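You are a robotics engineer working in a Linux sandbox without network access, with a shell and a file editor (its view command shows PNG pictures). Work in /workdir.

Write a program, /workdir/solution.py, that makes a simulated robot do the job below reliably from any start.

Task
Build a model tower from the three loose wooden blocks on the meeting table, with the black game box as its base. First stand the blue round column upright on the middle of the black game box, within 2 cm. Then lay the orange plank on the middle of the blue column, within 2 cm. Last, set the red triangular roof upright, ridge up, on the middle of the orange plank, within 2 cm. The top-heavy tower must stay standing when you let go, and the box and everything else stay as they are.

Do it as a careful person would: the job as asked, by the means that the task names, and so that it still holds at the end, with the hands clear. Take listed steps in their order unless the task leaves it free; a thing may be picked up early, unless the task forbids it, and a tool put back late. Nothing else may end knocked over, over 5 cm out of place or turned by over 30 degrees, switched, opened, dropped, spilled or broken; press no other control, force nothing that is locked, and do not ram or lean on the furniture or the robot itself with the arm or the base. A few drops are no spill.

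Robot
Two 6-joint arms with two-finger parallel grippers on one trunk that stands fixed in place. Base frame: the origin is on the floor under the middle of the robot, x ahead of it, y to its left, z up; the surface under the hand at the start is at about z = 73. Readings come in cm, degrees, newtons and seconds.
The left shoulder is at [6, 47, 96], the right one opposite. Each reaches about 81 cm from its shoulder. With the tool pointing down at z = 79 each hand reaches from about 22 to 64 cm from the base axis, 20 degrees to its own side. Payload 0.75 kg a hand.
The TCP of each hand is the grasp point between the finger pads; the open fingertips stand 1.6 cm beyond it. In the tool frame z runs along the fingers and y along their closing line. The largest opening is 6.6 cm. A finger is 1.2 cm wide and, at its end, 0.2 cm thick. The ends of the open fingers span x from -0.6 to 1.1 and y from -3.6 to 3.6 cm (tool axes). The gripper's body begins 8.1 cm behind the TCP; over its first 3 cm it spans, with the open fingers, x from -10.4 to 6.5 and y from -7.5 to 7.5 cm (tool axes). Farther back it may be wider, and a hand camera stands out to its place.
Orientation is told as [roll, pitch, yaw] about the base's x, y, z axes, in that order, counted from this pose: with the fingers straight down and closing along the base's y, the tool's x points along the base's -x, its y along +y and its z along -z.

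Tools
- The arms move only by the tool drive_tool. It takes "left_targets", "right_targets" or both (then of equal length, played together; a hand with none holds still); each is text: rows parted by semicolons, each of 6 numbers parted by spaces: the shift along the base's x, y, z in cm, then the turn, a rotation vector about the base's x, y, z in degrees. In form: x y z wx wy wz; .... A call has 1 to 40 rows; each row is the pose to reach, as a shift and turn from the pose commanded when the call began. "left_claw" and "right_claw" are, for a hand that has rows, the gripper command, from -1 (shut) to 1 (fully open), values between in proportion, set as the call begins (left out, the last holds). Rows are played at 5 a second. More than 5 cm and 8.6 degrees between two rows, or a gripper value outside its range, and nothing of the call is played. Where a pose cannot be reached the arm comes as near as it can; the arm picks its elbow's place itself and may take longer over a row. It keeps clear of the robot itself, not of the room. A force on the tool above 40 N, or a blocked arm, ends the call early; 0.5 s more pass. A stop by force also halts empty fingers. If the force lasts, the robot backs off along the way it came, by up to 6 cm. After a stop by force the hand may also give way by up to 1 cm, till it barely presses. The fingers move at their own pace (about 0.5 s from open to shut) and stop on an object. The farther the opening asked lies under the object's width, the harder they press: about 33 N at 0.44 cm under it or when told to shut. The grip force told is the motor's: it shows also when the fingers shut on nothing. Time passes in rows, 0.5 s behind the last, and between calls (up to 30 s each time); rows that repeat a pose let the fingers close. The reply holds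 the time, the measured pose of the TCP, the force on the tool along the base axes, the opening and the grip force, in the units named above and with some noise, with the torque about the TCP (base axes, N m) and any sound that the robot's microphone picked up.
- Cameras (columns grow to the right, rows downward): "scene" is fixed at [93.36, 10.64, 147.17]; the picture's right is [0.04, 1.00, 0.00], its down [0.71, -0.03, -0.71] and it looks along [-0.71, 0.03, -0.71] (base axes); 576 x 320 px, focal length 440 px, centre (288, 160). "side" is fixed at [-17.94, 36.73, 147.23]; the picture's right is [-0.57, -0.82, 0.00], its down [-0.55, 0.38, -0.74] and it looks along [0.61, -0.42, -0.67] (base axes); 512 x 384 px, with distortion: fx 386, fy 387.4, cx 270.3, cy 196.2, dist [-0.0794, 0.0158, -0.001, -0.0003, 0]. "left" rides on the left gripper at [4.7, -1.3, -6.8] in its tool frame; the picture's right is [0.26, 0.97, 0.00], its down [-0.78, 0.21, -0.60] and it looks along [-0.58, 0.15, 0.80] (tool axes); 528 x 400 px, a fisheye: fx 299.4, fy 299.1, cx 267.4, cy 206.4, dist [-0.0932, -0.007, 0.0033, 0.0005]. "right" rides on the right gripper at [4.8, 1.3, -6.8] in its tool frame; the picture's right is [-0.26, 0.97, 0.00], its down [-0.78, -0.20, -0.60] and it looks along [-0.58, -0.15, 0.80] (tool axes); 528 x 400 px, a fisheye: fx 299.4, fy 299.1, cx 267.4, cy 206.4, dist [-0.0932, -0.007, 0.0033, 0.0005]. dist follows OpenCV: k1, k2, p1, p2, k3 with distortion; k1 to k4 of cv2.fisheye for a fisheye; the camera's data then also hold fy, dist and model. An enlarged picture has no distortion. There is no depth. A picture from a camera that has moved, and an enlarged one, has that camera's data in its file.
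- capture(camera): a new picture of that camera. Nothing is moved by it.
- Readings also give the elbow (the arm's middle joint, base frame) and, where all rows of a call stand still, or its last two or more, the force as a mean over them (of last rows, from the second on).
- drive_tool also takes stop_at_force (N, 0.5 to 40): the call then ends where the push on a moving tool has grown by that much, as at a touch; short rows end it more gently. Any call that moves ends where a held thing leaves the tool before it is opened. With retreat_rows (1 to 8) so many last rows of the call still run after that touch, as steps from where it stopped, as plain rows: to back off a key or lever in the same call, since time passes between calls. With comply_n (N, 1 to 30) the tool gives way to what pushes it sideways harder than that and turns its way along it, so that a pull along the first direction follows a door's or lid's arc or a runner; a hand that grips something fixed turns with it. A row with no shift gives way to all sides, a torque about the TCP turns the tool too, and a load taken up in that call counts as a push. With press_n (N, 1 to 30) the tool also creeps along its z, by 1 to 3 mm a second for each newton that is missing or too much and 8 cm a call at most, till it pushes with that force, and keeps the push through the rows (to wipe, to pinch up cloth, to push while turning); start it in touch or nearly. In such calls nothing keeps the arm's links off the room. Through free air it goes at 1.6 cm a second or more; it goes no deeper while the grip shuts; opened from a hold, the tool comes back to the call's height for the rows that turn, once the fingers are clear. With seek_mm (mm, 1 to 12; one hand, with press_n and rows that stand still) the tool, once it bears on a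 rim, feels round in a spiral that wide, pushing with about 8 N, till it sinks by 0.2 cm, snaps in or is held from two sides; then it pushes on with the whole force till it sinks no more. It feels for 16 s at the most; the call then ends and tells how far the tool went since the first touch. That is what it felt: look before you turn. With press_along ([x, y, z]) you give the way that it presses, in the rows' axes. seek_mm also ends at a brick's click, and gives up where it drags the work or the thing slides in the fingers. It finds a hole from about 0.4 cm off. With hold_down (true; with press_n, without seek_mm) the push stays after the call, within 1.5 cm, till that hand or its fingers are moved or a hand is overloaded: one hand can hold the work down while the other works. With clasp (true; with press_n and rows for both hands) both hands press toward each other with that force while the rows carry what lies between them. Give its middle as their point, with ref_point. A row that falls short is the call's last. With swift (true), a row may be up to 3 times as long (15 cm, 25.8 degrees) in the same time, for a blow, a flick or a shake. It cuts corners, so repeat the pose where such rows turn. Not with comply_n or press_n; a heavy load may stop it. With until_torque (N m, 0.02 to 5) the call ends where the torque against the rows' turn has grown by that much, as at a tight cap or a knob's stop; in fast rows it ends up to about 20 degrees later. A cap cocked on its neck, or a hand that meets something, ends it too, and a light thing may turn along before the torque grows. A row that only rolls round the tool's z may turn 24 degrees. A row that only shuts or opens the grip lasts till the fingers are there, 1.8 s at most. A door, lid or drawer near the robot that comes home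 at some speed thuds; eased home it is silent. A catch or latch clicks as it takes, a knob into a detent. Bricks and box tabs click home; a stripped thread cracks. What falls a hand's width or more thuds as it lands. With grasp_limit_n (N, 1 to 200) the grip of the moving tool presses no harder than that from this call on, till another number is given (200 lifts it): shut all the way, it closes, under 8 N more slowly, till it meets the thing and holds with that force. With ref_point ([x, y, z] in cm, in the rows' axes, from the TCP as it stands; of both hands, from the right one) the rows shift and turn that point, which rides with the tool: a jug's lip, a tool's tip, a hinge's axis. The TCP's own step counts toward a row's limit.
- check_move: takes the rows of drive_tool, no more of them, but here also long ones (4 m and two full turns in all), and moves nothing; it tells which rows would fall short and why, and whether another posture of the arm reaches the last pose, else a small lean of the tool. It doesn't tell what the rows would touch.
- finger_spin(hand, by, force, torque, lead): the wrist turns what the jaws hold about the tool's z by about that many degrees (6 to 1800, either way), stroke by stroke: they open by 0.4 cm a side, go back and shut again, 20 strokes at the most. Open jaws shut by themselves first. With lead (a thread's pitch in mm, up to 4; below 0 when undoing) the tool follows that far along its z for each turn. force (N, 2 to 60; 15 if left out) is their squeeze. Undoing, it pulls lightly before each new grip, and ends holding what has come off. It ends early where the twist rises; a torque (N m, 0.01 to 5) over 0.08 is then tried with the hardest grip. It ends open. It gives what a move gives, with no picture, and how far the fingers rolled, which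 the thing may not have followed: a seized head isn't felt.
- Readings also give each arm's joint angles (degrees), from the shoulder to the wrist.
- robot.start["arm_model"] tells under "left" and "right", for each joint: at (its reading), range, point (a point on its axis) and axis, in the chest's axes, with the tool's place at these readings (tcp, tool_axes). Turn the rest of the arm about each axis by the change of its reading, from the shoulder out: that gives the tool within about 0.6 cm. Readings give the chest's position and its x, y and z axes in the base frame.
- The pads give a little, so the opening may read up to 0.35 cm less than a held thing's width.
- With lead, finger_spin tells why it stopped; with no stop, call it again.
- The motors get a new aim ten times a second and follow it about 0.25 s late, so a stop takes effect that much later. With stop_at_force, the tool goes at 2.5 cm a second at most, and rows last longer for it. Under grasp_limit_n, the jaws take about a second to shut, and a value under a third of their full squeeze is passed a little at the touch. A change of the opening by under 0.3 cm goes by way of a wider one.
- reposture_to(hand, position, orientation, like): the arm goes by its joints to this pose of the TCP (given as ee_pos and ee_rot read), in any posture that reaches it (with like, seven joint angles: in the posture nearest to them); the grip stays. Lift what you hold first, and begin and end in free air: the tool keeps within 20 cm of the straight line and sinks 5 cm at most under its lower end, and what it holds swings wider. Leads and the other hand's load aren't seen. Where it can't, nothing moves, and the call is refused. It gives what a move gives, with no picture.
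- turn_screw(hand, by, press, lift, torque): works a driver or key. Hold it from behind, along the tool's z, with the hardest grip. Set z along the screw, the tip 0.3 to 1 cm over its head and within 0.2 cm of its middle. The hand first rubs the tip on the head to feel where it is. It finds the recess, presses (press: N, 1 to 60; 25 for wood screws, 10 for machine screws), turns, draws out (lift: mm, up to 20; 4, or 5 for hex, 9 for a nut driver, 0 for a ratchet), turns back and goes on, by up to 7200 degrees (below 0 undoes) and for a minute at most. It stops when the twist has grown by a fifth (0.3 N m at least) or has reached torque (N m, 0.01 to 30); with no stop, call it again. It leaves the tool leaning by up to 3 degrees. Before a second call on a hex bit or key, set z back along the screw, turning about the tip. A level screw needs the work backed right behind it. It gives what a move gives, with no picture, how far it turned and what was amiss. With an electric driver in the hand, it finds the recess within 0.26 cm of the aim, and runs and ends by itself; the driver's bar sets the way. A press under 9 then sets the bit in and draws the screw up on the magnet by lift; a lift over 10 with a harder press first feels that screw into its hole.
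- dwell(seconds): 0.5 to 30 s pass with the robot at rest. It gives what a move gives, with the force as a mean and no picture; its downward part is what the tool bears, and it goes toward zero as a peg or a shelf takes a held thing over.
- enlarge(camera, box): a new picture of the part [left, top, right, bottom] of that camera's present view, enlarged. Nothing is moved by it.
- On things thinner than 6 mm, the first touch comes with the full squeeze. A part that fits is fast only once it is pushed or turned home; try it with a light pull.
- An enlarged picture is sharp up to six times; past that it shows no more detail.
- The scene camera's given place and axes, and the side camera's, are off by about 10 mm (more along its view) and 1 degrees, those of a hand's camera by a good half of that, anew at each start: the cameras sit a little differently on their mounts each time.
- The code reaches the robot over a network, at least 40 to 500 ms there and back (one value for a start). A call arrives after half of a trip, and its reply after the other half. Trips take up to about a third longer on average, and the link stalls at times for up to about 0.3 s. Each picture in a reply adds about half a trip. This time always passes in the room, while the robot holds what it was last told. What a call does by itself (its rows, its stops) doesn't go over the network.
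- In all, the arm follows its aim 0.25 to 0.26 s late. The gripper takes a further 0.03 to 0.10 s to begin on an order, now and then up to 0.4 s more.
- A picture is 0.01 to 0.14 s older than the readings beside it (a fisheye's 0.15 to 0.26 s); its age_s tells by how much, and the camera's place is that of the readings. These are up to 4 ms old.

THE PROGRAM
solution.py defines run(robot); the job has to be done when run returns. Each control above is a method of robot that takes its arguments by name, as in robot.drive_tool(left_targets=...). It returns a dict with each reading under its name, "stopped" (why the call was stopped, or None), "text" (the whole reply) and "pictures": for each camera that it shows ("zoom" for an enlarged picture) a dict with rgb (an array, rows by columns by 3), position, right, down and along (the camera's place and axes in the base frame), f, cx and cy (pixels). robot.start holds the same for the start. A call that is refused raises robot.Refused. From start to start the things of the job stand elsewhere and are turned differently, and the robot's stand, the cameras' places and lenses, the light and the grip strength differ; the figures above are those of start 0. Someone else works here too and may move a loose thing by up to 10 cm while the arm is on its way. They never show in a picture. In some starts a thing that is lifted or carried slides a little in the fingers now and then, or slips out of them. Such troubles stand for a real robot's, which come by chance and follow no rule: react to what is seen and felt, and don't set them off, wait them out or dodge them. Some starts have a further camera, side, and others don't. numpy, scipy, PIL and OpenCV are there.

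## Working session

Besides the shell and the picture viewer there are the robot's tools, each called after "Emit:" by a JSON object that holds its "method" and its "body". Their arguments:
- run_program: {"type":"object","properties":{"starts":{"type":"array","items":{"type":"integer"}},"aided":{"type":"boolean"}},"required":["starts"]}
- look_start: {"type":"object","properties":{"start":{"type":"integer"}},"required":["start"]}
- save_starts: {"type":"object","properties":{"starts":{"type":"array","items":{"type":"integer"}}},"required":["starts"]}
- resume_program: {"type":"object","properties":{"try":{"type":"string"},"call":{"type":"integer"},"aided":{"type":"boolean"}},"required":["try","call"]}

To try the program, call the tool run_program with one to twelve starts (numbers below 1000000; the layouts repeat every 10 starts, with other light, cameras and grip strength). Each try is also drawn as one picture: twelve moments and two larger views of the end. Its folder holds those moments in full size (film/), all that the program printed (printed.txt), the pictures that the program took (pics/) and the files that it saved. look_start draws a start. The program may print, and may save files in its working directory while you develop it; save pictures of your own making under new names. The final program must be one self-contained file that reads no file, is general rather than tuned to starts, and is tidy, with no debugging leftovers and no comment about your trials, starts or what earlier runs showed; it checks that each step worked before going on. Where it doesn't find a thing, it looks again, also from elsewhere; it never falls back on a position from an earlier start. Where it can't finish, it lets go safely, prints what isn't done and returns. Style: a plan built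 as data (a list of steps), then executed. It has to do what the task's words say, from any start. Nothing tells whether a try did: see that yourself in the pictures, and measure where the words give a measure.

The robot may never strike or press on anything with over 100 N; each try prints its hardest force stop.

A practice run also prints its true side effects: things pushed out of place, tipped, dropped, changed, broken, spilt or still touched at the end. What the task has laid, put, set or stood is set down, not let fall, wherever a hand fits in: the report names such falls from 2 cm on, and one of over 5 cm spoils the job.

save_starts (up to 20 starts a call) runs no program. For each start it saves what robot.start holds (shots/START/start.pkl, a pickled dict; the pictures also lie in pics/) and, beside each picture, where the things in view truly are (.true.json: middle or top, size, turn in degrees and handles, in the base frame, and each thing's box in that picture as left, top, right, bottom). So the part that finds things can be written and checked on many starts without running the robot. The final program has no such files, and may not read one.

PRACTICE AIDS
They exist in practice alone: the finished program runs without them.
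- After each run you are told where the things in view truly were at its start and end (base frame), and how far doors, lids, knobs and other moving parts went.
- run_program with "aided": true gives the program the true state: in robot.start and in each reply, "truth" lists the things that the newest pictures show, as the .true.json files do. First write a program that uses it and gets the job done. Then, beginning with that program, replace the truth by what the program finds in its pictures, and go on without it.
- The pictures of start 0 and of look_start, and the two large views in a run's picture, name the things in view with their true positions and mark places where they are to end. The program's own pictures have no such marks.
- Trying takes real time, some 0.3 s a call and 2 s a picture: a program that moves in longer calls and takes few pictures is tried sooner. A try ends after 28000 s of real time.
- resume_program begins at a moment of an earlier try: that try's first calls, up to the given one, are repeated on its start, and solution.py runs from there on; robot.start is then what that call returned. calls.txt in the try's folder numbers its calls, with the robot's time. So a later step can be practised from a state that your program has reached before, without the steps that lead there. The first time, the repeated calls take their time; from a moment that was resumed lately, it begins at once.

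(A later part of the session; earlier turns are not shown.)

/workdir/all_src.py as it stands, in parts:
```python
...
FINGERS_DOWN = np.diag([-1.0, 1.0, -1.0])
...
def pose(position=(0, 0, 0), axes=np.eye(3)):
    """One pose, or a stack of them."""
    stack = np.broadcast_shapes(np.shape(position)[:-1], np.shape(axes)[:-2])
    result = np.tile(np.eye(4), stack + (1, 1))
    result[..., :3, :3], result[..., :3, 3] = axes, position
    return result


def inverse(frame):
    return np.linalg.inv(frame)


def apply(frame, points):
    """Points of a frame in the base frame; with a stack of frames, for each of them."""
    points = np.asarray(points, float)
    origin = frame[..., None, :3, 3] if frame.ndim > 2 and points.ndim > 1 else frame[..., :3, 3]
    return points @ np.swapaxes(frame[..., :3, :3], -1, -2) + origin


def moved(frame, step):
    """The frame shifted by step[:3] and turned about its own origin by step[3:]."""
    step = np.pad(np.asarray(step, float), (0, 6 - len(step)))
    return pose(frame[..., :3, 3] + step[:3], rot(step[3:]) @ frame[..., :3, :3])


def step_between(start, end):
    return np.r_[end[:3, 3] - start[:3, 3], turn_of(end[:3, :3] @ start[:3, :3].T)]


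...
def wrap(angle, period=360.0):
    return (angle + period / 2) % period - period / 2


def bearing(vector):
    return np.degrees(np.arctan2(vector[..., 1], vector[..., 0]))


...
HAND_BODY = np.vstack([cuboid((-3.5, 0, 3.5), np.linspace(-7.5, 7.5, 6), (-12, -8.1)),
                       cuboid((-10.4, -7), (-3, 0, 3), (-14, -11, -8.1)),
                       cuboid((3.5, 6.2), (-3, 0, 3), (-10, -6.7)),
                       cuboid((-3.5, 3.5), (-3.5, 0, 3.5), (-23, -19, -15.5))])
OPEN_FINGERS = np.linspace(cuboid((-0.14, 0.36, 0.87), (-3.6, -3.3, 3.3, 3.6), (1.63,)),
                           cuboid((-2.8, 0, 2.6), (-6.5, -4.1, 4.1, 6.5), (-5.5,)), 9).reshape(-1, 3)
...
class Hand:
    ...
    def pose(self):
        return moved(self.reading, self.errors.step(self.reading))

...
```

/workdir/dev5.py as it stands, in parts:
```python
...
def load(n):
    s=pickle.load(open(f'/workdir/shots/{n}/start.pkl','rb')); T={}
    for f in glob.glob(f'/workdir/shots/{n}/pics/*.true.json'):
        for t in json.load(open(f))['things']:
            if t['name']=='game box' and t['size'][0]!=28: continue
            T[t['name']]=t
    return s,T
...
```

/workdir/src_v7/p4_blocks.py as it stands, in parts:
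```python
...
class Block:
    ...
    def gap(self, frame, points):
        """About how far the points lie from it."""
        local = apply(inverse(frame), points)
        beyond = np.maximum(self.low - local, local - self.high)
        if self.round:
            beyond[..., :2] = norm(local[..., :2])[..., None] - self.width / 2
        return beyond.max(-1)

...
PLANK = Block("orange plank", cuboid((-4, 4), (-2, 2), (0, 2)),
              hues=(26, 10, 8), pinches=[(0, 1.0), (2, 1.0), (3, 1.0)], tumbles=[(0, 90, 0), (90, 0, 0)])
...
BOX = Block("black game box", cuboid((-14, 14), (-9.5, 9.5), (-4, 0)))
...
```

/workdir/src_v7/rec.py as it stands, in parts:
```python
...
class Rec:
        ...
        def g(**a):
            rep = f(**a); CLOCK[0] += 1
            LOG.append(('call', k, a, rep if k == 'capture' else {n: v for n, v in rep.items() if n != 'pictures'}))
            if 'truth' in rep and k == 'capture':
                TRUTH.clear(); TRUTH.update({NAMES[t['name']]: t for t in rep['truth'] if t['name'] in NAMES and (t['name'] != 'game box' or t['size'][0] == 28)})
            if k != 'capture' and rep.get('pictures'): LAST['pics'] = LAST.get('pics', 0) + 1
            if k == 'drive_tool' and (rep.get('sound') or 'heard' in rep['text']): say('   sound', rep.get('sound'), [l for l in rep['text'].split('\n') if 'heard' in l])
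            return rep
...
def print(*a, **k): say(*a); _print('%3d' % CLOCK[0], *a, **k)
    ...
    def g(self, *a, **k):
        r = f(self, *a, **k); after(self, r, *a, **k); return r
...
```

```bash
cd /workdir && grep -v "drive " runs/038_start167/dbg.txt | cut -c1-230 | head -120
```

```text
  6 survey {'me box': ([51.2, 4.6, 77.0], 14, 0), 'd roof': ([21.0, -3.0, 73.0], 45, 0), ' plank': ([52.5, 17.3, 73.0], 8, 0), 'column': ([51.1, 4.6, 77.0], 0, 0)} cpu 24
  6 LEG swing orange plank left cost 14.6 along 3 skew 55 [54.8 19.8 74.3] yaw 63 lean -15 d 56.0 q [-16.  68. -79.  21.] RELAY [48.03 17.12]
  6   route r worst 0.0 top 104
  7   route l worst 1.2 top 87
 10    look l lid  roll 1.9 off [-0.2 -0.4  0.2] [-0.9 -1.3  0.4] sd 0.65 
 10      inspect orange plank True credit 1.00 shown 1.00 pinch [ 3.13  2.84 13.05] 
 22      eased, miss [ 0.16  0.06  0.27  0.07 -0.27  0.37]
 24    look l lid  roll 1.8 off [-0.2 -0.4 -0. ] [-0.7 -1.5  0.4] sd 0.66 
 24      inspect orange plank True credit 0.91 shown 1.00 pinch [2.14 1.95 3.57] 
 30      eased, miss [ 0.19 -0.15  0.11 -0.16 -0.62 -0.09]
 32    look l lid  roll 1.7 off [-0.3 -0.3 -0.3] [-0.5 -1.6  0.4] sd 0.61 
 32      inspect orange plank True credit 0.89 shown 1.00 pinch [2.39 2.29 1.18] 
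 33      eased, miss [-0.11  0.12  0.77  0.06  0.   -0.38]
 35      eased, miss [ 0.4  -0.14  0.67 -0.3  -1.13  0.13]
 36      eased, miss [-0.02 -0.14  0.28 -0.42 -0.52 -0.12]
 37      eased, miss [-0.05 -0.07 -0.05 -0.22  0.24 -0.23]
 38      eased, miss [-0.02 -0.01 -0.16 -0.    0.22  0.25]
 39      eased, miss [ 0.15 -0.02 -0.1   0.28  0.07  0.16]
 40      eased, miss [-0.07 -0.01 -0.    0.16  0.02  0.18]
 41   route l worst 0.1 top 101
 48 survey {'me box': ([51.2, 4.6, 77.0], 14, 0), 'd roof': ([21.0, -3.0, 73.0], 45, 0), ' plank': ([48.0, 17.1, 73.0], 32, 0), 'column': ([51.1, 4.6, 77.0], 0, 0)} cpu 29
 48 LEG carry orange plank left cost 8.4 along 0 skew 32 [48.2 16.9 74.2] yaw 64 lean -30 d 51.4 q [-35.  61. -68.  28.] 
 48   route l worst 0.1 top 105
 51    look l lid 93/99 93/99 93/100. roll 0.6 off [-0.4  0.1 -0.2] [ 0.5 -1.6  0.6] sd 0.36 
 51      inspect orange plank True credit 1.00 shown 1.00 pinch [ 2.04  1.7  12.84] 
 64 Trouble: the left arm was stopped: it is held back by more than the joints' friction explains.
 64   route l worst 1.1 top 101
 72 survey {'me box': ([51.2, 4.6, 77.0], 14, 0), 'd roof': ([21.0, -3.0, 73.0], 45, 0), ' plank': ([48.1, 16.9, 73.0], 25, 0), 'column': ([51.1, 4.6, 77.0], 0, 0)} cpu 53
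 72 LEG swing orange plank left cost 9.6 along 3 skew -40 [44.  18.1 74.3] yaw -15 lean 15 d 43.1 q [ 12.  31. -34.  43.] RELAY [54.86 19.55]
 72   route l worst 0.0 top 105
 75    look l lid 191/200 191/200 191/200. roll 0.8 off [-1.  -0.7  0.3] [-1.6 -2.1 -0.3] sd 0.26 
 75      inspect orange plank True credit 0.90 shown 1.00 pinch [-6.36  4.83 13.35] 
 85      eased, miss [ 0.03 -0.03  0.08 -0.18 -0.1  -0.08]
 87    look l lid 46/59 46/59 46/60. roll 1.0 off [-0.9 -0.7  0.2] [-1.2 -2.  -0.2] sd 0.43 
 87      inspect orange plank True credit 0.75 shown 1.00 pinch [-3.51  2.71  4.28] 
 92      eased, miss [ 0.12 -0.14  0.32 -0.33 -0.11  0.37]
 94    look l lid 39/61 39/61 39/62. roll 0.9 off [-0.9 -0.6  0.2] [-1.2 -2.  -0.2] sd 0.47 
 94      inspect orange plank True credit 0.82 shown 1.00 pinch [-3.41  3.05  1.04] 
 96      eased, miss [-0.01 -0.06  0.03 -0.   -0.11 -0.48]
 98    look l lid 38/57 38/57 40/57. roll 0.8 off [-0.9 -0.6  0.3] [-1.4 -1.8 -0.2] sd 0.45 
 98      inspect orange plank True credit 0.75 shown 1.00 pinch [-3.22  2.74  1.37] 
 99      eased, miss [-0.09  0.35 -0.07 -0.06  0.32 -0.13]
101      eased, miss [-0.01 -0.1   0.3  -0.21 -0.24  0.05]
102      eased, miss [ 0.12 -0.05  0.36  0.05 -0.5   0.12]
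104      eased, miss [ 0.25 -0.14  0.36 -0.57 -0.32 -0.07]
106      eased, miss [ 0.09 -0.04  0.12 -0.09 -0.12 -0.09]
107      eased, miss [-0.26  0.14 -0.31  0.33  0.61  0.05]
108      eased, miss [-0.27  0.19 -0.67  0.39  0.7   0.15]
110      eased, miss [-0.23  0.08 -0.38  0.07  0.48 -0.03]
111      eased, miss [ 0.15  0.02 -0.03  0.07  0.28 -0.02]
113      eased, miss [ 0.01 -0.11  0.07 -0.01 -0.1   0.27]
114      eased, miss [-0.02  0.    0.08 -0.3  -0.33 -0.11]
115   route l worst 0.0 top 101
122 survey {'me box': ([51.2, 4.6, 77.0], 14, 0), 'd roof': ([21.0, -3.0, 73.0], 45, 0), ' plank': ([54.9, 19.6, 73.0], -15, 0), 'column': ([51.1, 4.6, 77.0], 0, 0)} cpu 77
122 LEG carry orange plank left cost 4.6 along 0 skew -22 [54.8 19.4 74.1] yaw -37 lean 23 d 48.5 q [-7. 28. 15. 34.] 
122   route l worst 0.0 top 105
125    look l lid 112/120 112/120 112/122. roll 0.9 off [-0.8 -0.4  0.2] [-0.6 -2.2  0.4] sd 0.40 
125      inspect orange plank True credit 0.90 shown 1.00 pinch [-4.97  2.52 12.42] 
139      eased, miss [-0.22  0.1  -0.23  0.21  0.5  -0.09]
141    look l lid 6/12 6/12 6/11. roll 0.5 off [-0.8 -0.3  0.3] [-0.5 -2.4  0.3] sd 0.55 
141      inspect orange plank True credit 0.96 shown 1.00 pinch [ 0.11 -0.42  4.33] 
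143 Trouble: the left arm was stopped: it is held back by more than the joints' friction explains.
143   route l worst 0.2 top 101
150 survey {'me box': ([51.2, 4.6, 77.0], 14, 0), 'd roof': ([21.0, -3.0, 73.0], 45, 0), ' plank': ([55.6, 19.2, 73.0], -4, 0), 'column': ([51.1, 4.6, 77.0], 0, 0)} cpu 81
150 LEG carry orange plank left cost 9.5 along 0 skew -32 [55.6 18.9 74.2] yaw 144 lean -30 d 46.4 q [ -15.   16. -158.   35.] 
150   route l worst 1.2 top 105
154    look l lid 257/271 257/271 258/272. roll 0.6 off [-1.  -0.2  0.1] [-0.  -2.5  0.7] sd 0.26 
154      inspect orange plank True credit 0.96 shown 1.00 pinch [-2.33  1.21 13.06] 
164      eased, miss [ 0.01  0.03 -0.05 -0.02 -0.04  0.09]
166    look l lid 75/77 75/77 75/77. roll 0.9 off [-1.1 -0.1  0.3] [ 0.2 -2.4  0.9] sd 0.27 
166      inspect orange plank True credit 0.86 shown 1.00 pinch [-0.1  -0.28  4.21] 
170      eased, miss [-0.06 -0.08  0.03 -0.28  0.19 -0.19]
172    look l lid  roll 0.9 off [-1.1 -0.1  0.4] [ 0.3 -2.4  0.9] sd 0.40 
172      inspect orange plank True credit 0.94 shown 1.00 pinch [ 0.06 -0.16  1.13] 
173    shut 3.9
175    look l lid  roll 0.9 off [-1.1 -0.1  0.4] [ 0.2 -2.3  0.9] sd 0.43 load [0.66, 0.88] max 0.88 of 2 w 3.90 mid [-0.12  0.    0.98] 
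175   place [51.6  4.5 83.1] yaw 169 lean -30 d 53.8 q [ 26.  47. 128.  33.]
175   vantage [-1.19  9.41  0.  ]
175   route l worst 1.7 top 87
181    look l lid 189/201 189/201 189/202. roll -0.9 off [-1.2  0.   0.3] [-0.3 -2.1  0. ] sd 0.31 load [0.91, 0.99] max 0.99 of 2 w 3.90 mid [-0.29  0.11  1.2 ] 
181      inspect blue column True credit 0.63 shown 1.00 pinch [-1.21  9.45 12.07] 
181   route l worst 0.5 top 89
184    look l lid 87/91 87/91 91/92. roll -1.2 off [-1.2  0.   0.5] [-0.  -2.4  0.2] sd 0.34 load [0.9, 0.99] max 0.99 of 2 w 3.90 mid [-0.26  0.01  1.25] 
191      eased, miss [0.06 0.1  0.09 0.08 0.15 0.26]
193    look l lid 125/128 125/128 124/125. roll -1.3 off [-1.3 -0.1  0.4] [-0.1 -2.8  0.3] sd 0.18 load [0.99, 0.99] max 0.99 of 2 w 3.90 mid [-0.26  0.01  1.25] 
195      eased, miss [-0.11  0.06  0.04  0.05 -0.19  0.04]
197    look l lid 125/131 125/131 125/131. roll -1.3 off [-1.3 -0.1  0.4] [-0.1 -2.9  0.3] sd 0.14 load [1.0, 1.0] max 1.00 of 2 w 3.90 mid [-0.26  0.01  1.25] 
200    touch_down True gap 0.55 moved [ 0.14 -0.05 -0.51 -0.03 -0.08 -0.16]
204    look l lid 253/255 253/255 255/257. roll -1.8 off [-1.2 -0.1  0.3] [ 0.1 -2.9  0.2] sd 0.25 
204      inspect orange plank True credit 0.90 shown 1.00 pinch [-1.63  0.49 10.62] 
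204   PUT [0.1, 0.22, inf]
204 LEG carry red roof left cost 6.0 along 0 skew -32 [20.8 -2.8 74.5] yaw -167 lean 37 d 54.3 q [-37.  75. 122.  22.] 
204   route l worst 1.9 top 93
207    look l lid  roll 0.1 off [-1.2 -0.3 -0.2] [-0.6 -2.4  1. ] sd 0.60 
207      inspect red roof True credit 0.87 shown 1.00 pinch [ 5.5  -3.04 10.63] 
216      eased, miss [ 0.03 -0.08 -0.   -0.22  0.2  -0.28]
218    look l lid  roll 0.3 off [-1.1 -0.4 -0.3] [-0.8 -2.6  1. ] sd 0.58 
218      inspect red roof True credit 0.86 shown 1.00 pinch [0.02 0.42 4.26] 
222      eased, miss [ 0.08 -0.    0.05 -0.02  0.07  0.15]
224    look l lid  roll 0.3 off [-1.1 -0.4 -0.5] [-0.7 -2.2  0.9] sd 0.55 
224      inspect red roof True credit 0.96 shown 1.00 pinch [-0.13  0.3   1.31] 
225    shut 3.9
227    look l lid  roll 0.2 off [-1.1 -0.4 -0.6] [-0.5 -2.5  0.8] sd 0.51 load [0.36, 0.95] max 0.95 of 2 w 3.90 mid [ 1.59 -0.05  0.29] 
227   place [52.8  4.2 85.2] yaw -12 lean 36 d 53.7 q [ 31.  43. -55.  35.]
227   vantage [-1.64  6.5   0.  ]
227   route l worst 1.1 top 89
228 Trouble: the red roof is no longer between the fingers.
229   route l worst 0.8 top 101
236 The box has been moved.
236 survey {'me box': ([51.4, 3.9, 77.0], 12, 0), 'column': ([51.4, 3.9, 77.0], -2, 0), 'd roof': ([21.6, -2.6, 73.0], 9, 0), ' plank': ([51.6, 3.8, 82.0], -12, 0)} cpu 130
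236 LEG carry red roof left cost 1.3 along 0 skew 0 [21.6 -2.6 74.5] yaw -171 lean 30 d 54.5 q [-29.  74. 121.  23.] 
236   route l worst 1.4 top 103
239    look l lid  roll 0.3 off [-1.1 -0.5 -0.2] [-0.9 -2.4  0.7] sd 0.62 
239      inspect red roof True credit 1.00 shown 1.00 pinch [ 5.32 -0.12  9.13] 
247      eased, miss [ 0.13 -0.06 -0.02 -0.16  0.16 -0.04]
249    look l lid  roll 0.3 off [-1.1 -0.5 -0.3] [-1.  -2.4  0.7] sd 0.58 
249      inspect red roof True credit 0.87 shown 1.00 pinch [-0.24  0.11  4.26] 
253      eased, miss [-0.09 -0.11  0.07  0.07  0.09 -0.1 ]
255    look l lid  roll 0.3 off [-1.1 -0.5 -0.4] [-0.9 -2.3  0.7] sd 0.55 
255      inspect red roof True credit 0.97 shown 1.00 pinch [0.09 0.08 1.29] 
```

```bash
cd /workdir && awk '($1>=48 && $1<=66) || ($1>=128 && $1<=145)' runs/038_start167/dbg.txt | cut -c1-250
```

```text
 48 survey {'me box': ([51.2, 4.6, 77.0], 14, 0), 'd roof': ([21.0, -3.0, 73.0], 45, 0), ' plank': ([48.0, 17.1, 73.0], 32, 0), 'column': ([51.1, 4.6, 77.0], 0, 0)} cpu 29
 48 LEG carry orange plank left cost 8.4 along 0 skew 32 [48.2 16.9 74.2] yaw 64 lean -30 d 51.4 q [-35.  61. -68.  28.] 
 48   route l worst 0.1 top 105
 49        drive 20 [ 24.81 -18.03 -19.56   1.07  35.46 114.42] went [ 24.01 -17.69 -19.66   3.56  33.76 114.15] lead [ 0.18  0.15 -2.21 -3.4   0.1   0.74] [-17.8, 6.9, 1.4] [21.2, 42.0, 0.0, 67.1, 28.2, 79.0, 77.4]
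 51    look l lid 93/99 93/99 93/100. roll 0.6 off [-0.4  0.1 -0.2] [ 0.5 -1.6  0.6] sd 0.36 
 51      inspect orange plank True credit 1.00 shown 1.00 pinch [ 2.04  1.7  12.84] 
 52        drive 1 [-0.1  -0.26 -0.88 -0.34 -0.04 -0.66] went [ 0.22 -0.2  -0.67 -0.44 -0.47  0.13] lead [-0.14  0.1  -2.42 -3.29  0.55 -0.06] [-3.4, 2.3, 5.1] [21.2, 42.8, 0.0, 67.0, 28.7, 77.7, 76.9]
 53        drive 2 [-0.42 -0.31 -1.09 -0.24  0.39 -1.44] went [-0.34 -0.29 -1.12 -0.42  0.5  -1.64] lead [-0.21  0.07 -2.39 -3.1   0.53  0.17] [-9.3, 3.7, 2.9] [21.5, 44.1, 0.0, 67.1, 29.1, 77.4, 75.1]
 54        drive 1 [-0.17 -0.28 -0.84 -0.18 -0.14 -0.43] went [-0.11 -0.31 -0.62 -0.17 -0.11 -0.4 ] lead [-0.28  0.1  -2.61 -3.1   0.53  0.13] [3.8, -1.0, 5.0] [21.9, 44.7, 0.0, 67.3, 29.3, 76.7, 74.5]
 55        drive 2 [-0.16 -0.23 -1.09 -0.37 -0.05 -0.67] went [-0.06 -0.24 -1.03 -0.52 -0.12 -0.8 ] lead [-0.37  0.12 -2.67 -2.94  0.64  0.25] [3.9, 0.0, 5.5] [22.0, 45.7, 0.0, 67.6, 29.9, 75.6, 73.1]
 56        drive 1 [-0.19 -0.24 -0.94 -0.2   0.05 -0.51] went [-0.25 -0.26 -1.1  -0.04 -0.08 -0.45] lead [-0.32  0.14 -2.51 -3.1   0.78  0.19] [3.4, -1.2, 4.9] [22.4, 46.5, 0.0, 68.4, 30.1, 74.2, 72.1]
 57        drive 1 [-0.04 -0.24 -0.71 -0.52  0.11 -0.7 ] went [-0.19 -0.2  -0.87 -0.48  0.37 -0.35] lead [-0.17  0.1  -2.35 -3.13  0.55 -0.16] [-11.9, 6.2, 3.4] [22.5, 47.5, 0.0, 68.5, 30.7, 73.6, 71.2]
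 58        drive 1 [ 0.05 -0.3  -0.71 -0.4  -0.27 -1.  ] went [-0.23 -0.21 -0.78 -0.22  0.22 -1.05] lead [ 0.11  0.01 -2.28 -3.3   0.11 -0.1 ] [-15.9, 6.9, 4.7] [22.7, 48.5, 0.0, 68.2, 31.0, 73.6, 70.0]
 59        drive 1 [ 0.19 -0.35 -0.8  -0.55 -0.5  -0.59] went [ 0.25 -0.28 -0.83 -0.44 -0.54 -0.9 ] lead [ 0.05 -0.06 -2.26 -3.41  0.19  0.17] [-16.3, 8.4, 2.9] [22.9, 49.9, 0.0, 67.1, 31.2, 73.1, 68.8]
 60        drive 1 [-0.16 -0.33 -0.85 -0.47  0.04 -0.34] went [ 0.02 -0.44 -0.57 -0.76 -0.65 -0.44] lead [-0.13  0.05 -2.53 -3.12  0.9   0.25] [1.5, -0.4, 5.1] [23.2, 50.6, 0.0, 67.1, 31.8, 72.0, 67.7]
 61        drive 2 [-0.27 -0.15 -1.15 -0.07  0.68 -0.55] went [-0.14 -0.02 -0.78 -0.2   0.43 -0.45] lead [-0.26 -0.07 -2.9  -2.97  1.18  0.18] [-16.5, 9.2, 11.0] [23.2, 51.6, 0.0, 67.0, 32.2, 71.8, 66.9]
 62        drive 1 [-0.13 -0.12 -0.37  0.14  0.25 -0.09] went [ 0.04 -0.04 -0.03 -0.31 -0.11 -0.14] lead [-0.43 -0.15 -3.25 -2.52  1.54  0.24] [-10.9, 8.4, 13.2] [23.1, 51.7, 0.0, 66.9, 32.4, 71.7, 66.5]
 63        drive 1 [-0.18 -0.08 -0.34  0.45  0.36  0.06] went [ 0.04 -0.03 -0.02 -0.13 -0.02 -0.05] lead [-0.65 -0.2  -3.57 -1.94  1.91  0.36] [-15.7, 10.6, 14.7] [23.1, 51.8, 0.0, 66.8, 32.6, 71.8, 66.4]
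 64        drive 2 [ 0.65  0.2   3.57  1.94 -1.91 -0.36] went [-0.32  0.19  0.41  3.47  1.38 -0.17] lead [ 0.32 -0.19 -0.41 -3.47 -1.38  0.17] [-4.3, 1.4, -6.0] [23.9, 52.0, 0.0, 64.9, 29.4, 74.6, 70.3]
 64 Trouble: the left arm was stopped: it is held back by more than the joints' friction explains.
 64   route l worst 1.1 top 101
 65        drive 24 [ -22.36   20.06   24.18   -0.21  -32.85 -102.07] went [ -21.37   19.51   26.11   -3.63  -32.57 -102.37] lead [-0.67  0.36 -2.34  1.22  1.09 -0.44] [9.6, -4.5, 1.8] [23.9, -21.7, 0.0, 113.9, 0.7, 89.7, -24.1]
 66        drive 1 [-1.41  0.31  1.54 -1.49 -0.9  -6.71] went [-1.44  0.33  1.4  -1.5  -0.69 -6.6 ] lead [-0.65  0.34 -2.2   1.34  0.71 -0.56] [5.0, -1.8, -1.4] [23.7, -25.3, 0.0, 114.0, 1.7, 92.0, -30.8]
128        drive 1 [ 0.27 -0.29 -0.79  0.12  0.29  0.69] went [ 0.14 -0.23 -0.82  0.28  0.41  0.5 ] lead [ 0.39 -0.13 -2.28  0.48  1.24 -0.28] [-12.6, 7.5, 4.1] [27.3, 31.5, 0.0, 90.6, 5.7, 37.3, -11.2]
129        drive 1 [ 0.55 -0.34 -0.72 -0.07 -0.01  1.17] went [ 0.57 -0.36 -0.86  0.11  0.17  0.9 ] lead [ 0.36 -0.11 -2.14  0.28  1.06 -0.01] [-12.3, 7.2, 4.3] [27.5, 33.5, 0.0, 88.8, 5.0, 37.2, -9.5]
130        drive 1 [ 0.4  -0.26 -0.6  -0.07 -0.07  1.25] went [ 0.54 -0.27 -0.49 -0.4  -0.46  1.56] lead [ 0.22 -0.09 -2.25  0.58  1.46 -0.32] [-14.1, 8.0, 2.2] [27.7, 34.7, 0.0, 87.9, 4.3, 36.2, -7.4]
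131        drive 1 [ 0.28 -0.26 -0.86  0.42  0.51  0.67] went [ 0.25 -0.27 -0.84  0.5   0.28  0.51] lead [ 0.24 -0.09 -2.28  0.48  1.7  -0.15] [-15.5, 8.7, 2.3] [28.0, 36.3, 0.0, 86.5, 3.3, 36.3, -5.8]
132        drive 1 [ 0.45 -0.27 -0.77  0.    0.34  1.15] went [ 0.45 -0.23 -0.79 -0.09  0.4   1.29] lead [ 0.24 -0.13 -2.26  0.53  1.65 -0.3 ] [-14.2, 6.9, 2.7] [28.1, 38.1, 0.0, 84.9, 2.9, 36.5, -4.2]
133        drive 1 [ 0.42 -0.32 -0.73  0.18  0.06  0.84] went [ 0.53 -0.4  -0.77  0.07  0.31  0.96] lead [ 0.13 -0.05 -2.21  0.62  1.41 -0.43] [-15.1, 9.1, 2.1] [28.3, 40.1, 0.0, 82.7, 2.3, 36.8, -2.5]
134        drive 1 [ 0.31 -0.2  -0.7   0.21 -0.13  0.86] went [ 0.15 -0.14 -0.76  0.39  0.13  1.  ] lead [ 0.29 -0.11 -2.16  0.42  1.16 -0.56] [-13.4, 8.0, 4.7] [28.6, 41.3, 0.0, 81.9, 1.0, 36.7, -0.4]
135        drive 1 [ 0.58 -0.34 -0.69 -0.1  -0.14  0.84] went [ 0.63 -0.31 -0.7   0.16 -0.31  0.5 ] lead [ 0.25 -0.14 -2.15  0.15  1.33 -0.23] [-13.6, 8.7, 5.0] [28.8, 43.2, 0.0, 79.9, 0.1, 36.7, 0.9]
136        drive 1 [ 0.38 -0.31 -0.74 -0.17  0.28  1.32] went [ 0.46 -0.35 -0.49 -0.51  0.03  1.33] lead [ 0.16 -0.1  -2.4   0.45  1.58 -0.24] [-17.5, 9.8, 4.9] [28.9, 44.6, 0.0, 78.2, 0.1, 36.8, 2.5]
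137        drive 1 [-0.09  0.05 -0.25  0.34  0.24 -0.01] went [ 0.01 -0.02  0.    0.26  0.1  -0.03] lead [ 0.06 -0.03 -2.65  0.53  1.72 -0.21] [-16.7, 11.0, 7.9] [29.0, 44.7, 0.0, 77.9, -0.3, 37.1, 2.7]
138        drive 1 [-0.1   0.07 -0.25  0.08  0.14  0.02] went [ 0.04 -0.02  0.    0.04 -0.13  0.03] lead [-0.08  0.05 -2.89  0.58  2.   -0.23] [-2.7, 3.3, 9.4] [29.0, 44.8, 0.0, 77.9, -0.4, 36.9, 2.8]
139        drive 1 [-0.15  0.09 -0.24  0.05  0.27 -0.02] went [ 0.06 -0.03  0.   -0.22 -0.23  0.06] lead [-0.29  0.17 -3.14  0.84  2.5  -0.31] [-3.7, 3.1, 9.4] [29.0, 44.8, 0.0, 78.0, -0.4, 36.6, 2.9]
139      eased, miss [-0.22  0.1  -0.23  0.21  0.5  -0.09]
141    look l lid 6/12 6/12 6/11. roll 0.5 off [-0.8 -0.3  0.3] [-0.5 -2.4  0.3] sd 0.55 
141      inspect orange plank True credit 0.96 shown 1.00 pinch [ 0.11 -0.42  4.33] 
142        drive 1 [-0.01  0.08 -0.82  0.14  0.16  0.05] went [ 0.13 -0.11 -0.05 -0.26 -0.32 -0.04] lead [-0.42  0.36 -3.91  1.23  2.98 -0.23] [-6.6, 3.3, 16.6] [29.0, 44.9, 0.0, 77.9, -0.4, 36.0, 3.1]
143        drive 2 [ 0.42 -0.36  3.91 -1.23 -2.98  0.23] went [-0.48  0.33  0.    0.55  0.29  0.24] lead [ 0.48 -0.33  0.   -0.55 -0.29 -0.24] [17.8, -8.7, -6.9] [29.1, 44.1, 0.0, 79.3, -1.2, 36.0, 3.9]
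143 Trouble: the left arm was stopped: it is held back by more than the joints' friction explains.
143   route l worst 0.2 top 101
144        drive 24 [-30.56  18.98  25.84  13.89  18.33 -28.76] went [-29.53  18.17  28.16  11.96  16.89 -28.82] lead [-0.55  0.48 -2.32  1.53  0.98 -0.22] [7.9, -4.8, 3.0] [23.0, -24.4, 0.0, 113.5, 2.1, 92.0, -31.8]
```

View /workdir/runs/038_start167/film.png

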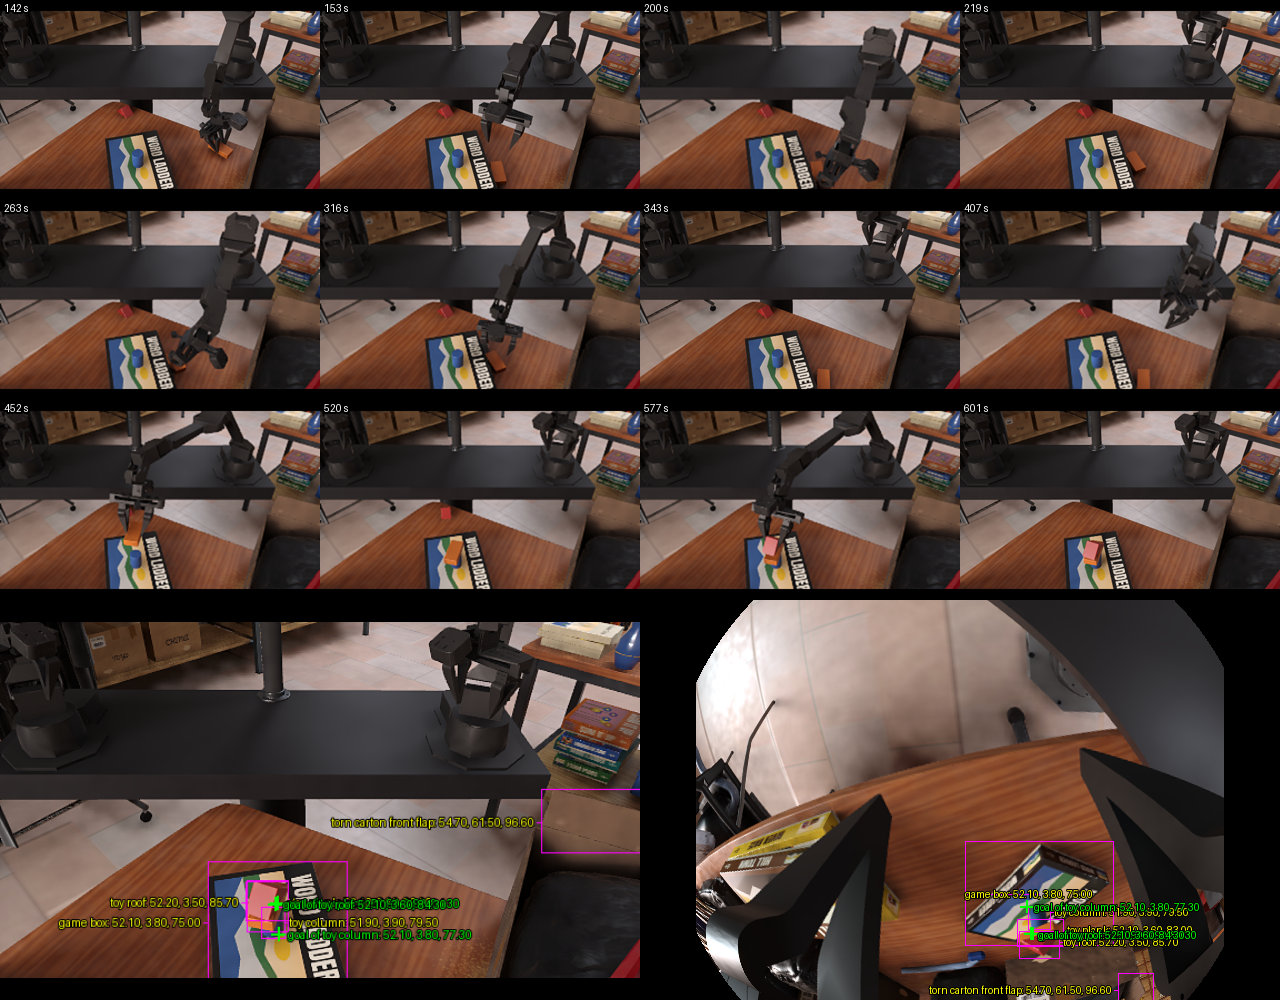

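```bash
cd /workdir && cat src/p[0-9]*.py > all_src.py && cat > t_contact.py <<'E'
import pickle,sys,numpy as np
from all_src import *
np.set_printoptions(precision=2,suppress=True,linewidth=200)
L=pickle.load(open(sys.argv[1]+'/log.pkl','rb'))
n=0; off=None; box=None; plank=None
R=[tuple(map(int,a.split('-'))) for a in sys.argv[2:]]
for e in L:
    if e[0]=='call':
        n+=1
        if e[1]=='drive_tool' and 'left_targets' in e[2] and off is not None and any(a<=n<=b for a,b in R):
            r=e[3]; rd=pose(r['left_ee_pos'],Rotation.from_euler('xyz',r['left_ee_rot'],degrees=True).as_matrix()@FINGERS_DOWN)
            t=moved(rd,off); f=apply(t,OPEN_FINGERS); g=BOX.gap(box,f); i=g.argmin()
            print(n,'gap box %.2f'%g[i],'pt',OPEN_FINGERS[i],'in box',apply(inverse(box),f[i]),'| body %.1f'%BOX.gap(box,apply(t,HAND_BODY)).min(),'plank %.2f'%PLANK.gap(plank,f).min(),'Fz',r['left_ft_force'][2],'w',r['left_grip_width'])
    if e[0]=='look':
        st=e[1]; off=step_between(st['reading'],st['after']); box=st['poses']['black game box'] if 'black game box' in st['poses'] else [v for k,v in st['poses'].items() if 'box' in k][0]; rd0=st['reading']
    if e[0]=='inspect':
        off=step_between(rd0,e[3])
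        if 'plank' in e[1]: plank=e[2]
        if any(a-3<=n<=b for a,b in R): print(n,'inspect',e[1],apply(inverse(box),e[2][:3,3]),wrap(bearing(e[2][:3,0])-bearing(box[:3,0]),180).round(1))
    if e[0]=='survey':
        P=e[1]; b=[v for k,v in P.items() if 'box' in k][0]; p=[v for k,v in P.items() if 'plank' in k]
        if p: print(n,'survey',apply(inverse(b),p[0][:3,3]),wrap(bearing(p[0][:3,0])-bearing(b[:3,0]),180).round(1))
E
python t_contact.py runs/038_start167 56-64 132-143 160-180; cat src/p3_fingers.py; sed -n 1,110p src/p4_blocks.py
```

```text
6 survey [ 4.29 12.01 -4.  ] -6.5
48 survey [-0.05 12.89 -4.  ] 17.5
56 gap box 3.56 pt [-0.14 -3.6   1.63] in box [ 3.45 11.22  3.56] | body 9.7 plank 5.56 Fz 4.9 w 6.6
57 gap box 2.69 pt [-0.14 -3.6   1.63] in box [ 3.19 11.04  2.69] | body 9.5 plank 4.69 Fz 3.4 w 6.6
58 gap box 1.91 pt [-0.14 -3.6   1.63] in box [ 2.85 10.86  1.91] | body 8.7 plank 3.91 Fz 4.7 w 6.6
59 gap box 1.12 pt [-0.14 -3.6   1.63] in box [ 2.99 10.48  1.12] | body 7.9 plank 3.12 Fz 2.9 w 6.6
60 gap box 0.61 pt [-0.14 -3.6   1.63] in box [ 2.89 10.01  0.61] | body 7.4 plank 2.56 Fz 5.1 w 6.6
61 gap box 0.21 pt [ 0.36 -3.6   1.63] in box [2.39 9.71 0.07] | body 6.6 plank 1.80 Fz 11.0 w 6.55
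62 gap box 0.15 pt [ 0.36 -3.6   1.63] in box [2.41 9.65 0.06] | body 6.6 plank 1.75 Fz 13.2 w 6.53
63 gap box 0.11 pt [ 0.36 -3.6   1.63] in box [2.44 9.61 0.05] | body 6.5 plank 1.73 Fz 14.7 w 6.53
64 gap box 0.45 pt [ 0.36 -3.6   1.63] in box [2.16 9.95 0.22] | body 6.8 plank 1.99 Fz -6.0 w 6.6
72 survey [-0.07 12.65 -4.  ] 10.4
122 survey [ 7.16 13.59 -4.  ] -29.6
132 gap box 2.52 pt [ 0.87 -3.6   1.63] in box [ 3.45 12.02  2.43] | body 8.7 plank 4.43 Fz 2.7 w 6.6
133 gap box 1.87 pt [ 0.36 -3.6   1.63] in box [ 4.24 11.14  1.87] | body 8.0 plank 3.67 Fz 2.1 w 6.6
134 gap box 1.28 pt [-0.14 -3.6   1.63] in box [ 4.74 10.62  1.28] | body 7.6 plank 2.90 Fz 4.7 w 6.6
135 gap box 0.65 pt [-0.14 -3.6   1.63] in box [ 5.31 10.15  0.57] | body 6.9 plank 2.18 Fz 5.0 w 6.6
136 gap box 0.15 pt [-0.14 -3.6   1.63] in box [5.74 9.65 0.11] | body 6.4 plank 1.72 Fz 4.9 w 6.6
137 gap box 0.13 pt [-0.14 -3.6   1.63] in box [5.74 9.63 0.1 ] | body 6.4 plank 1.71 Fz 7.9 w 6.6
138 gap box 0.10 pt [-0.14 -3.6   1.63] in box [5.78 9.6  0.09] | body 6.4 plank 1.70 Fz 9.4 w 6.6
139 gap box 0.10 pt [-0.14 -3.6   1.63] in box [5.84 9.55 0.1 ] | body 6.4 plank 1.71 Fz 9.4 w 6.6
141 inspect orange plank [ 7.77 13.02 -4.  ] -18.3
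142 gap box -0.01 pt [-0.14 -3.6   1.63] in box [ 6.01  9.28 -0.01] | body 6.2 plank 1.59 Fz 16.6 w 6.6
143 gap box 0.23 pt [-0.14 -3.6   1.63] in box [ 5.63  9.73 -0.03] | body 6.2 plank 1.57 Fz -6.9 w 6.6
150 survey [ 7.77 13.02 -4.  ] -18.3
160 gap box 2.81 pt [-0.14  3.6   1.63] in box [ 3.73 11.78  2.81] | body 9.8 plank 4.81 Fz 3.9 w 6.6
161 gap box 2.09 pt [-0.14  3.6   1.63] in box [ 4.02 11.44  2.09] | body 9.0 plank 4.09 Fz 5.6 w 6.6
162 gap box 1.44 pt [0.36 3.6  1.63] in box [ 4.36 10.94  1.33] | body 8.0 plank 3.09 Fz 6.1 w 6.6
163 gap box 0.82 pt [0.87 3.6  1.63] in box [ 4.93 10.18  0.82] | body 7.1 plank 2.32 Fz 5.2 w 6.6
164 gap box 0.52 pt [0.87 3.6  1.63] in box [ 5.03 10.02  0.02] | body 6.3 plank 1.52 Fz 5.6 w 6.6
166 inspect orange plank [ 7.48 13.19 -4.  ] -18.3
167 gap box 0.57 pt [1.09 3.96 0.74] in box [ 4.51 10.07  0.14] | body 5.5 plank 0.81 Fz 7.2 w 6.6
168 gap box 0.55 pt [ 1.3   4.33 -0.15] in box [ 4.04 10.05  0.27] | body 4.8 plank 0.37 Fz 5.5 w 6.6
169 gap box 0.41 pt [ 1.52  4.69 -1.04] in box [3.58 9.91 0.26] | body 4.7 plank -0.01 Fz 5.6 w 6.6
170 gap box 0.52 pt [ 1.73  5.05 -1.94] in box [ 3.35 10.02  0.44] | body 4.8 plank 0.24 Fz 6.6 w 6.6
172 inspect orange plank [ 7.5  13.15 -4.  ] -18.8
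173 gap box 0.47 pt [ 1.73  5.05 -1.94] in box [3.5  9.97 0.41] | body 4.7 plank 0.21 Fz 6.0 w 3.9
176 gap box 8.47 pt [-0.14  3.6   1.63] in box [-11.13  13.43   8.47] | body 12.6 plank 10.69 Fz 0.1 w 3.9
177 gap box 12.43 pt [-1.14 -4.69 -1.04] in box [-11.32  21.35  12.43] | body 14.3 plank 12.55 Fz -2.8 w 3.9
178 gap box 10.69 pt [-0.14  3.6   1.63] in box [ 1.78  9.07 10.69] | body 15.3 plank 12.69 Fz -7.1 w 3.9
179 gap box 11.10 pt [-0.14  3.6   1.63] in box [-0.33  6.57 11.1 ] | body 15.8 plank 13.10 Fz -6.1 w 3.9
236 survey [ 0.08 -0.17  5.  ] -24.4
293 survey [ 0.08 -0.17  5.  ] -24.4
# ---------------------------------------------------------------- the fingers

class Fingers:
    """The outline of both fingers as the hand's camera sees it, in the tool frame."""

    # x, y beyond the pad, z: down the edge that is far from the camera, over the tip, and up again
    OUTLINE = np.array([[-1.76, 0.46, -3.0], [-0.14, 0.03, 1.63], [0.87, 0.03, 1.63], [0.87, 0.2, 1.63],
                        [1.79, 2.22, -3.0]])
    KNUCKLE = np.array([[2.9, 2.6, -4.6], [2.6, 3.0, -6.0], [-1.0, 3.0, -7.5], [-3.0, 0.8, -6.5]])

    def __init__(self, opening):
        self.opening = opening

    def _placed(self, corners, side):
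        return (corners + [0, self.opening / 2, 0]) * [1, side, 1]

    def edges(self, view, frame, reach):
        lines = []
        for side in (-1, 1):
            outline = self._placed(self.OUTLINE, side)[::side]
            lines += [along_line(start, end, 0.12, trim=0.05) for start, end in zip(outline, outline[1:])]
        points, tangents = (np.vstack(part) for part in zip(*lines))
        scan = Scan(view, apply(frame, points), tangents @ frame[:3, :3].T, reach)
        inner, outer = scan.behind(scan.colours), scan.ahead(scan.colours)
        grey = np.clip((0.3 - norm(tint(inner))) / 0.15, 0, 1) * np.clip((170 - inner.mean(-1)) / 60, 0, 1)
        unlike = np.clip(np.maximum(norm(tint(outer)) / 0.25, outer.mean(-1) / 60 - 1.5), 0.2, 1)
        return scan.best(norm(scan.slope), grey * unlike)

    def cover(self, view):
        """Marks the fingers in a view of their own hand."""
        mask = np.zeros(view.fingers.shape, np.uint8)
        for side in (-1, 1):
            corners = self._placed(np.vstack([self.OUTLINE, self.KNUCKLE]), side)
            line = np.vstack([along_line(start, end, 0.2)[0]
                              for start, end in zip(corners, np.roll(corners, -1, axis=0))])
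            cv2.fillPoly(mask, [np.int32(view.pixels(apply(view.carrier, line)))], 1)
        view.fingers, view.opening = cv2.dilate(mask, np.ones((5, 5))) > 0, self.opening


def fit_mount(picture, told_mount, opening):
    """Where a hand's camera truly sits, judged by the fingers in its picture, and how sure that is."""
    view = View(picture, told_mount, doubt_of((0.6, 0.6, 0.6, 0.4, 0.4, 0.4)))
    fits = [fit(view, Fingers(opening), np.eye(4), FIRM, narrowing(30, 6), moved(told_mount, shift))
            for shift in np.vstack([np.zeros(3), 0.45 * np.eye(3), -0.45 * np.eye(3)])]
    best = max(fits, key=lambda result: result.support)
    return best.view.carrier, best.support


# ---------------------------------------------------------------- the blocks

class Block:
    """A convex block. Its frame lies in the middle of its foot, with z up and y across its width."""

    ROUNDING = 0.1

    def __init__(self, name, corners, hues=None, pinches=(), tumbles=(), ridged=False):
        self.name, self.hues = name, hues
        self.pinches = pinches          # where it can be gripped: how far from its middle, and how high
        self.corners = np.array(corners, float)
        self.low, self.high = self.corners.min(0), self.corners.max(0)
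        self.width, self.height = self.high[1] - self.low[1], self.high[2]
        self.middle = self.corners.mean(0)
        self.round = len(self.corners) > 8
        self.rests = [rot(turn) for turn in [(0, 0, 0), *tumbles]]
        self.flips = np.array([np.eye(4), pose(self.height * UP, rot([0, 180, 0]))][:1 if ridged else 2])
        hull = ConvexHull(self.corners)
        self.planes = np.unique(hull.equations.round(6), axis=0)
        borders = [(*self.corners[np.intersect1d(hull.simplices[one], hull.simplices[other])],
                    hull.equations[one, :3], hull.equations[other, :3])
                   for one, others in enumerate(hull.neighbors) for other in others
                   if one < other and hull.equations[one, :3] @ hull.equations[other, :3] < 0.999]
        rows = [(point, tangent, first, second) for start, end, first, second in borders
                for point, tangent in zip(*along_line(start, end, 0.25, min(0.2, norm(end - start) / 4)))]
        points, self.tangents, self.first, self.second = (np.array(column) for column in zip(*rows))
        self.flatness = np.sum(self.first * self.second, -1)
        self.cores = points - self.ROUNDING * (self.first + self.second) / (1 + self.flatness[:, None])

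    def resting(self, rest, spot, yaw):
        """The pose in which it lies on one of its faces with its middle over a spot of a surface."""
        axes = rot([0, 0, yaw]) @ self.rests[rest]
        middle, bottom = axes @ self.middle, (self.corners @ axes[2]).min()
        return pose(np.asarray(spot) - [middle[0], middle[1], bottom], axes)

    def restings(self, point, level, eye):
        """Its distinct poses on a level, upright and tumbled, in which the eye sees it around a point."""
        frames = []
        for rest in range(len(self.rests)):
            turns = 1 if self.round and not rest else 360 if self is ROOF and rest else 180
            height = apply(self.resting(rest, level * UP, 0), self.middle)[2]
            x, y, _ = eye + (point - eye) * (eye[2] - height) / (eye[2] - point[2])
            frames += [self.resting(rest, [x, y, level], yaw) for yaw in range(0, turns, 12)]
        return frames

    def settled(self, frame, level):
        """The pose that it takes when let go in this one, on a surface at that height."""
        poses = [(alike, rest) for alike in self.alike(frame) for rest in range(len(self.rests))]
        alike, rest = max(poses, key=lambda pair: pair[0][2, :3] @ self.rests[pair[1]][2])
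        yaw = turn_of(alike[:3, :3] @ self.rests[rest].T)[2]
        return self.resting(rest, [*apply(frame, self.middle)[:2], level], yaw)

    def tilted(self, frame, angle):
        """This pose tipped about the block's y, with an edge left at the level of its foot."""
        tipped = frame @ pose(axes=rot([0, angle, 0]))
        return moved(tipped, (frame[2, 3] - apply(tipped, self.corners)[:, 2].min()) * UP)

    def on_side(self, frame):
        """Whether its width stands upright, so that no fingers can span it."""
        return not self.round and abs(frame[2, 1]) > 0.9

    def stands_round(self, frame):
        return self.round and abs(frame[2, 2]) > 0.9

    def alike(self, frame):
        """The poses that look the same as this one."""
        spins = pose(axes=rot(np.outer(range(0, 360, 10 if self.round else 180), UP)))
        return (frame @ spins @ self.flips[:, None]).reshape(-1, 4, 4)

    def gap(self, frame, points):
        """About how far the points lie from it."""
        local = apply(inverse(frame), points)
        beyond = np.maximum(self.low - local, local - self.high)
        if self.round:
            beyond[..., :2] = norm(local[..., :2])[..., None] - self.width / 2
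        return beyond.max(-1)

    def paint(self, colours):
        """How much the colours look like this block's, from 0 to 1."""
        red, green, blue = np.moveaxis(colours, -1, 0)
        hue = np.degrees(np.arctan2(3 ** 0.5 * (green - blue), 2 * red - green - blue))
        middle, spread, fade = self.hues
        rich = np.ptp(colours, axis=-1) / (colours.max(-1) + 20)
        return np.clip(1 - (abs(wrap(hue - middle)) - spread) / fade, 0, 1) * np.clip(rich / 0.15 - 0.7, 0, 1)

    def covers(self, frame, eye, points, margin=0.2):
        """Which of the points it hides from the eye."""
        to_local = inverse(frame)
        points = points + 3 * margin * unit(eye - points)
        start = self.planes[:, :3] @ apply(to_local, eye) + self.planes[:, 3] - margin
        end = apply(to_local, points) @ self.planes[:, :3].T + self.planes[:, 3] - margin
        crossing = start / np.where(abs(start - end) < 1e-9, 1e-9, start - end)
        enters = np.where(start > 0, np.where(end < 0, crossing, 2), 0).max(-1)
        leaves = np.where((start <= 0) & (end > 0), crossing, 1).min(-1)
        return enters < leaves

    def outline(self, frame, eye):
        """Points on its visible edges, their directions, and which of them bound its silhouette."""
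        sight = unit(self.cores - apply(inverse(frame), eye))
        first, second = -np.sum(self.first * sight, -1), -np.sum(self.second * sight, -1)
        rim = (first > 0) != (second > 0)
        shown = rim | ((np.minimum(first, second) > 0.08) & (self.flatness < 0.8))
        across = unit(np.cross(self.tangents, sight))
        sense = np.sign(np.sum(across * (self.first + self.second), -1))[:, None]
        bulge = np.where(rim[:, None], across * sense, unit(self.first + self.second))
        return (apply(frame, (self.cores + self.ROUNDING * bulge)[shown]),
                (self.tangents * sense)[shown] @ frame[:3, :3].T, rim[shown])

    def edges(self, view, frame, reach):
        points, tangents, rim = self.outline(frame, view.camera[:3, 3])
```

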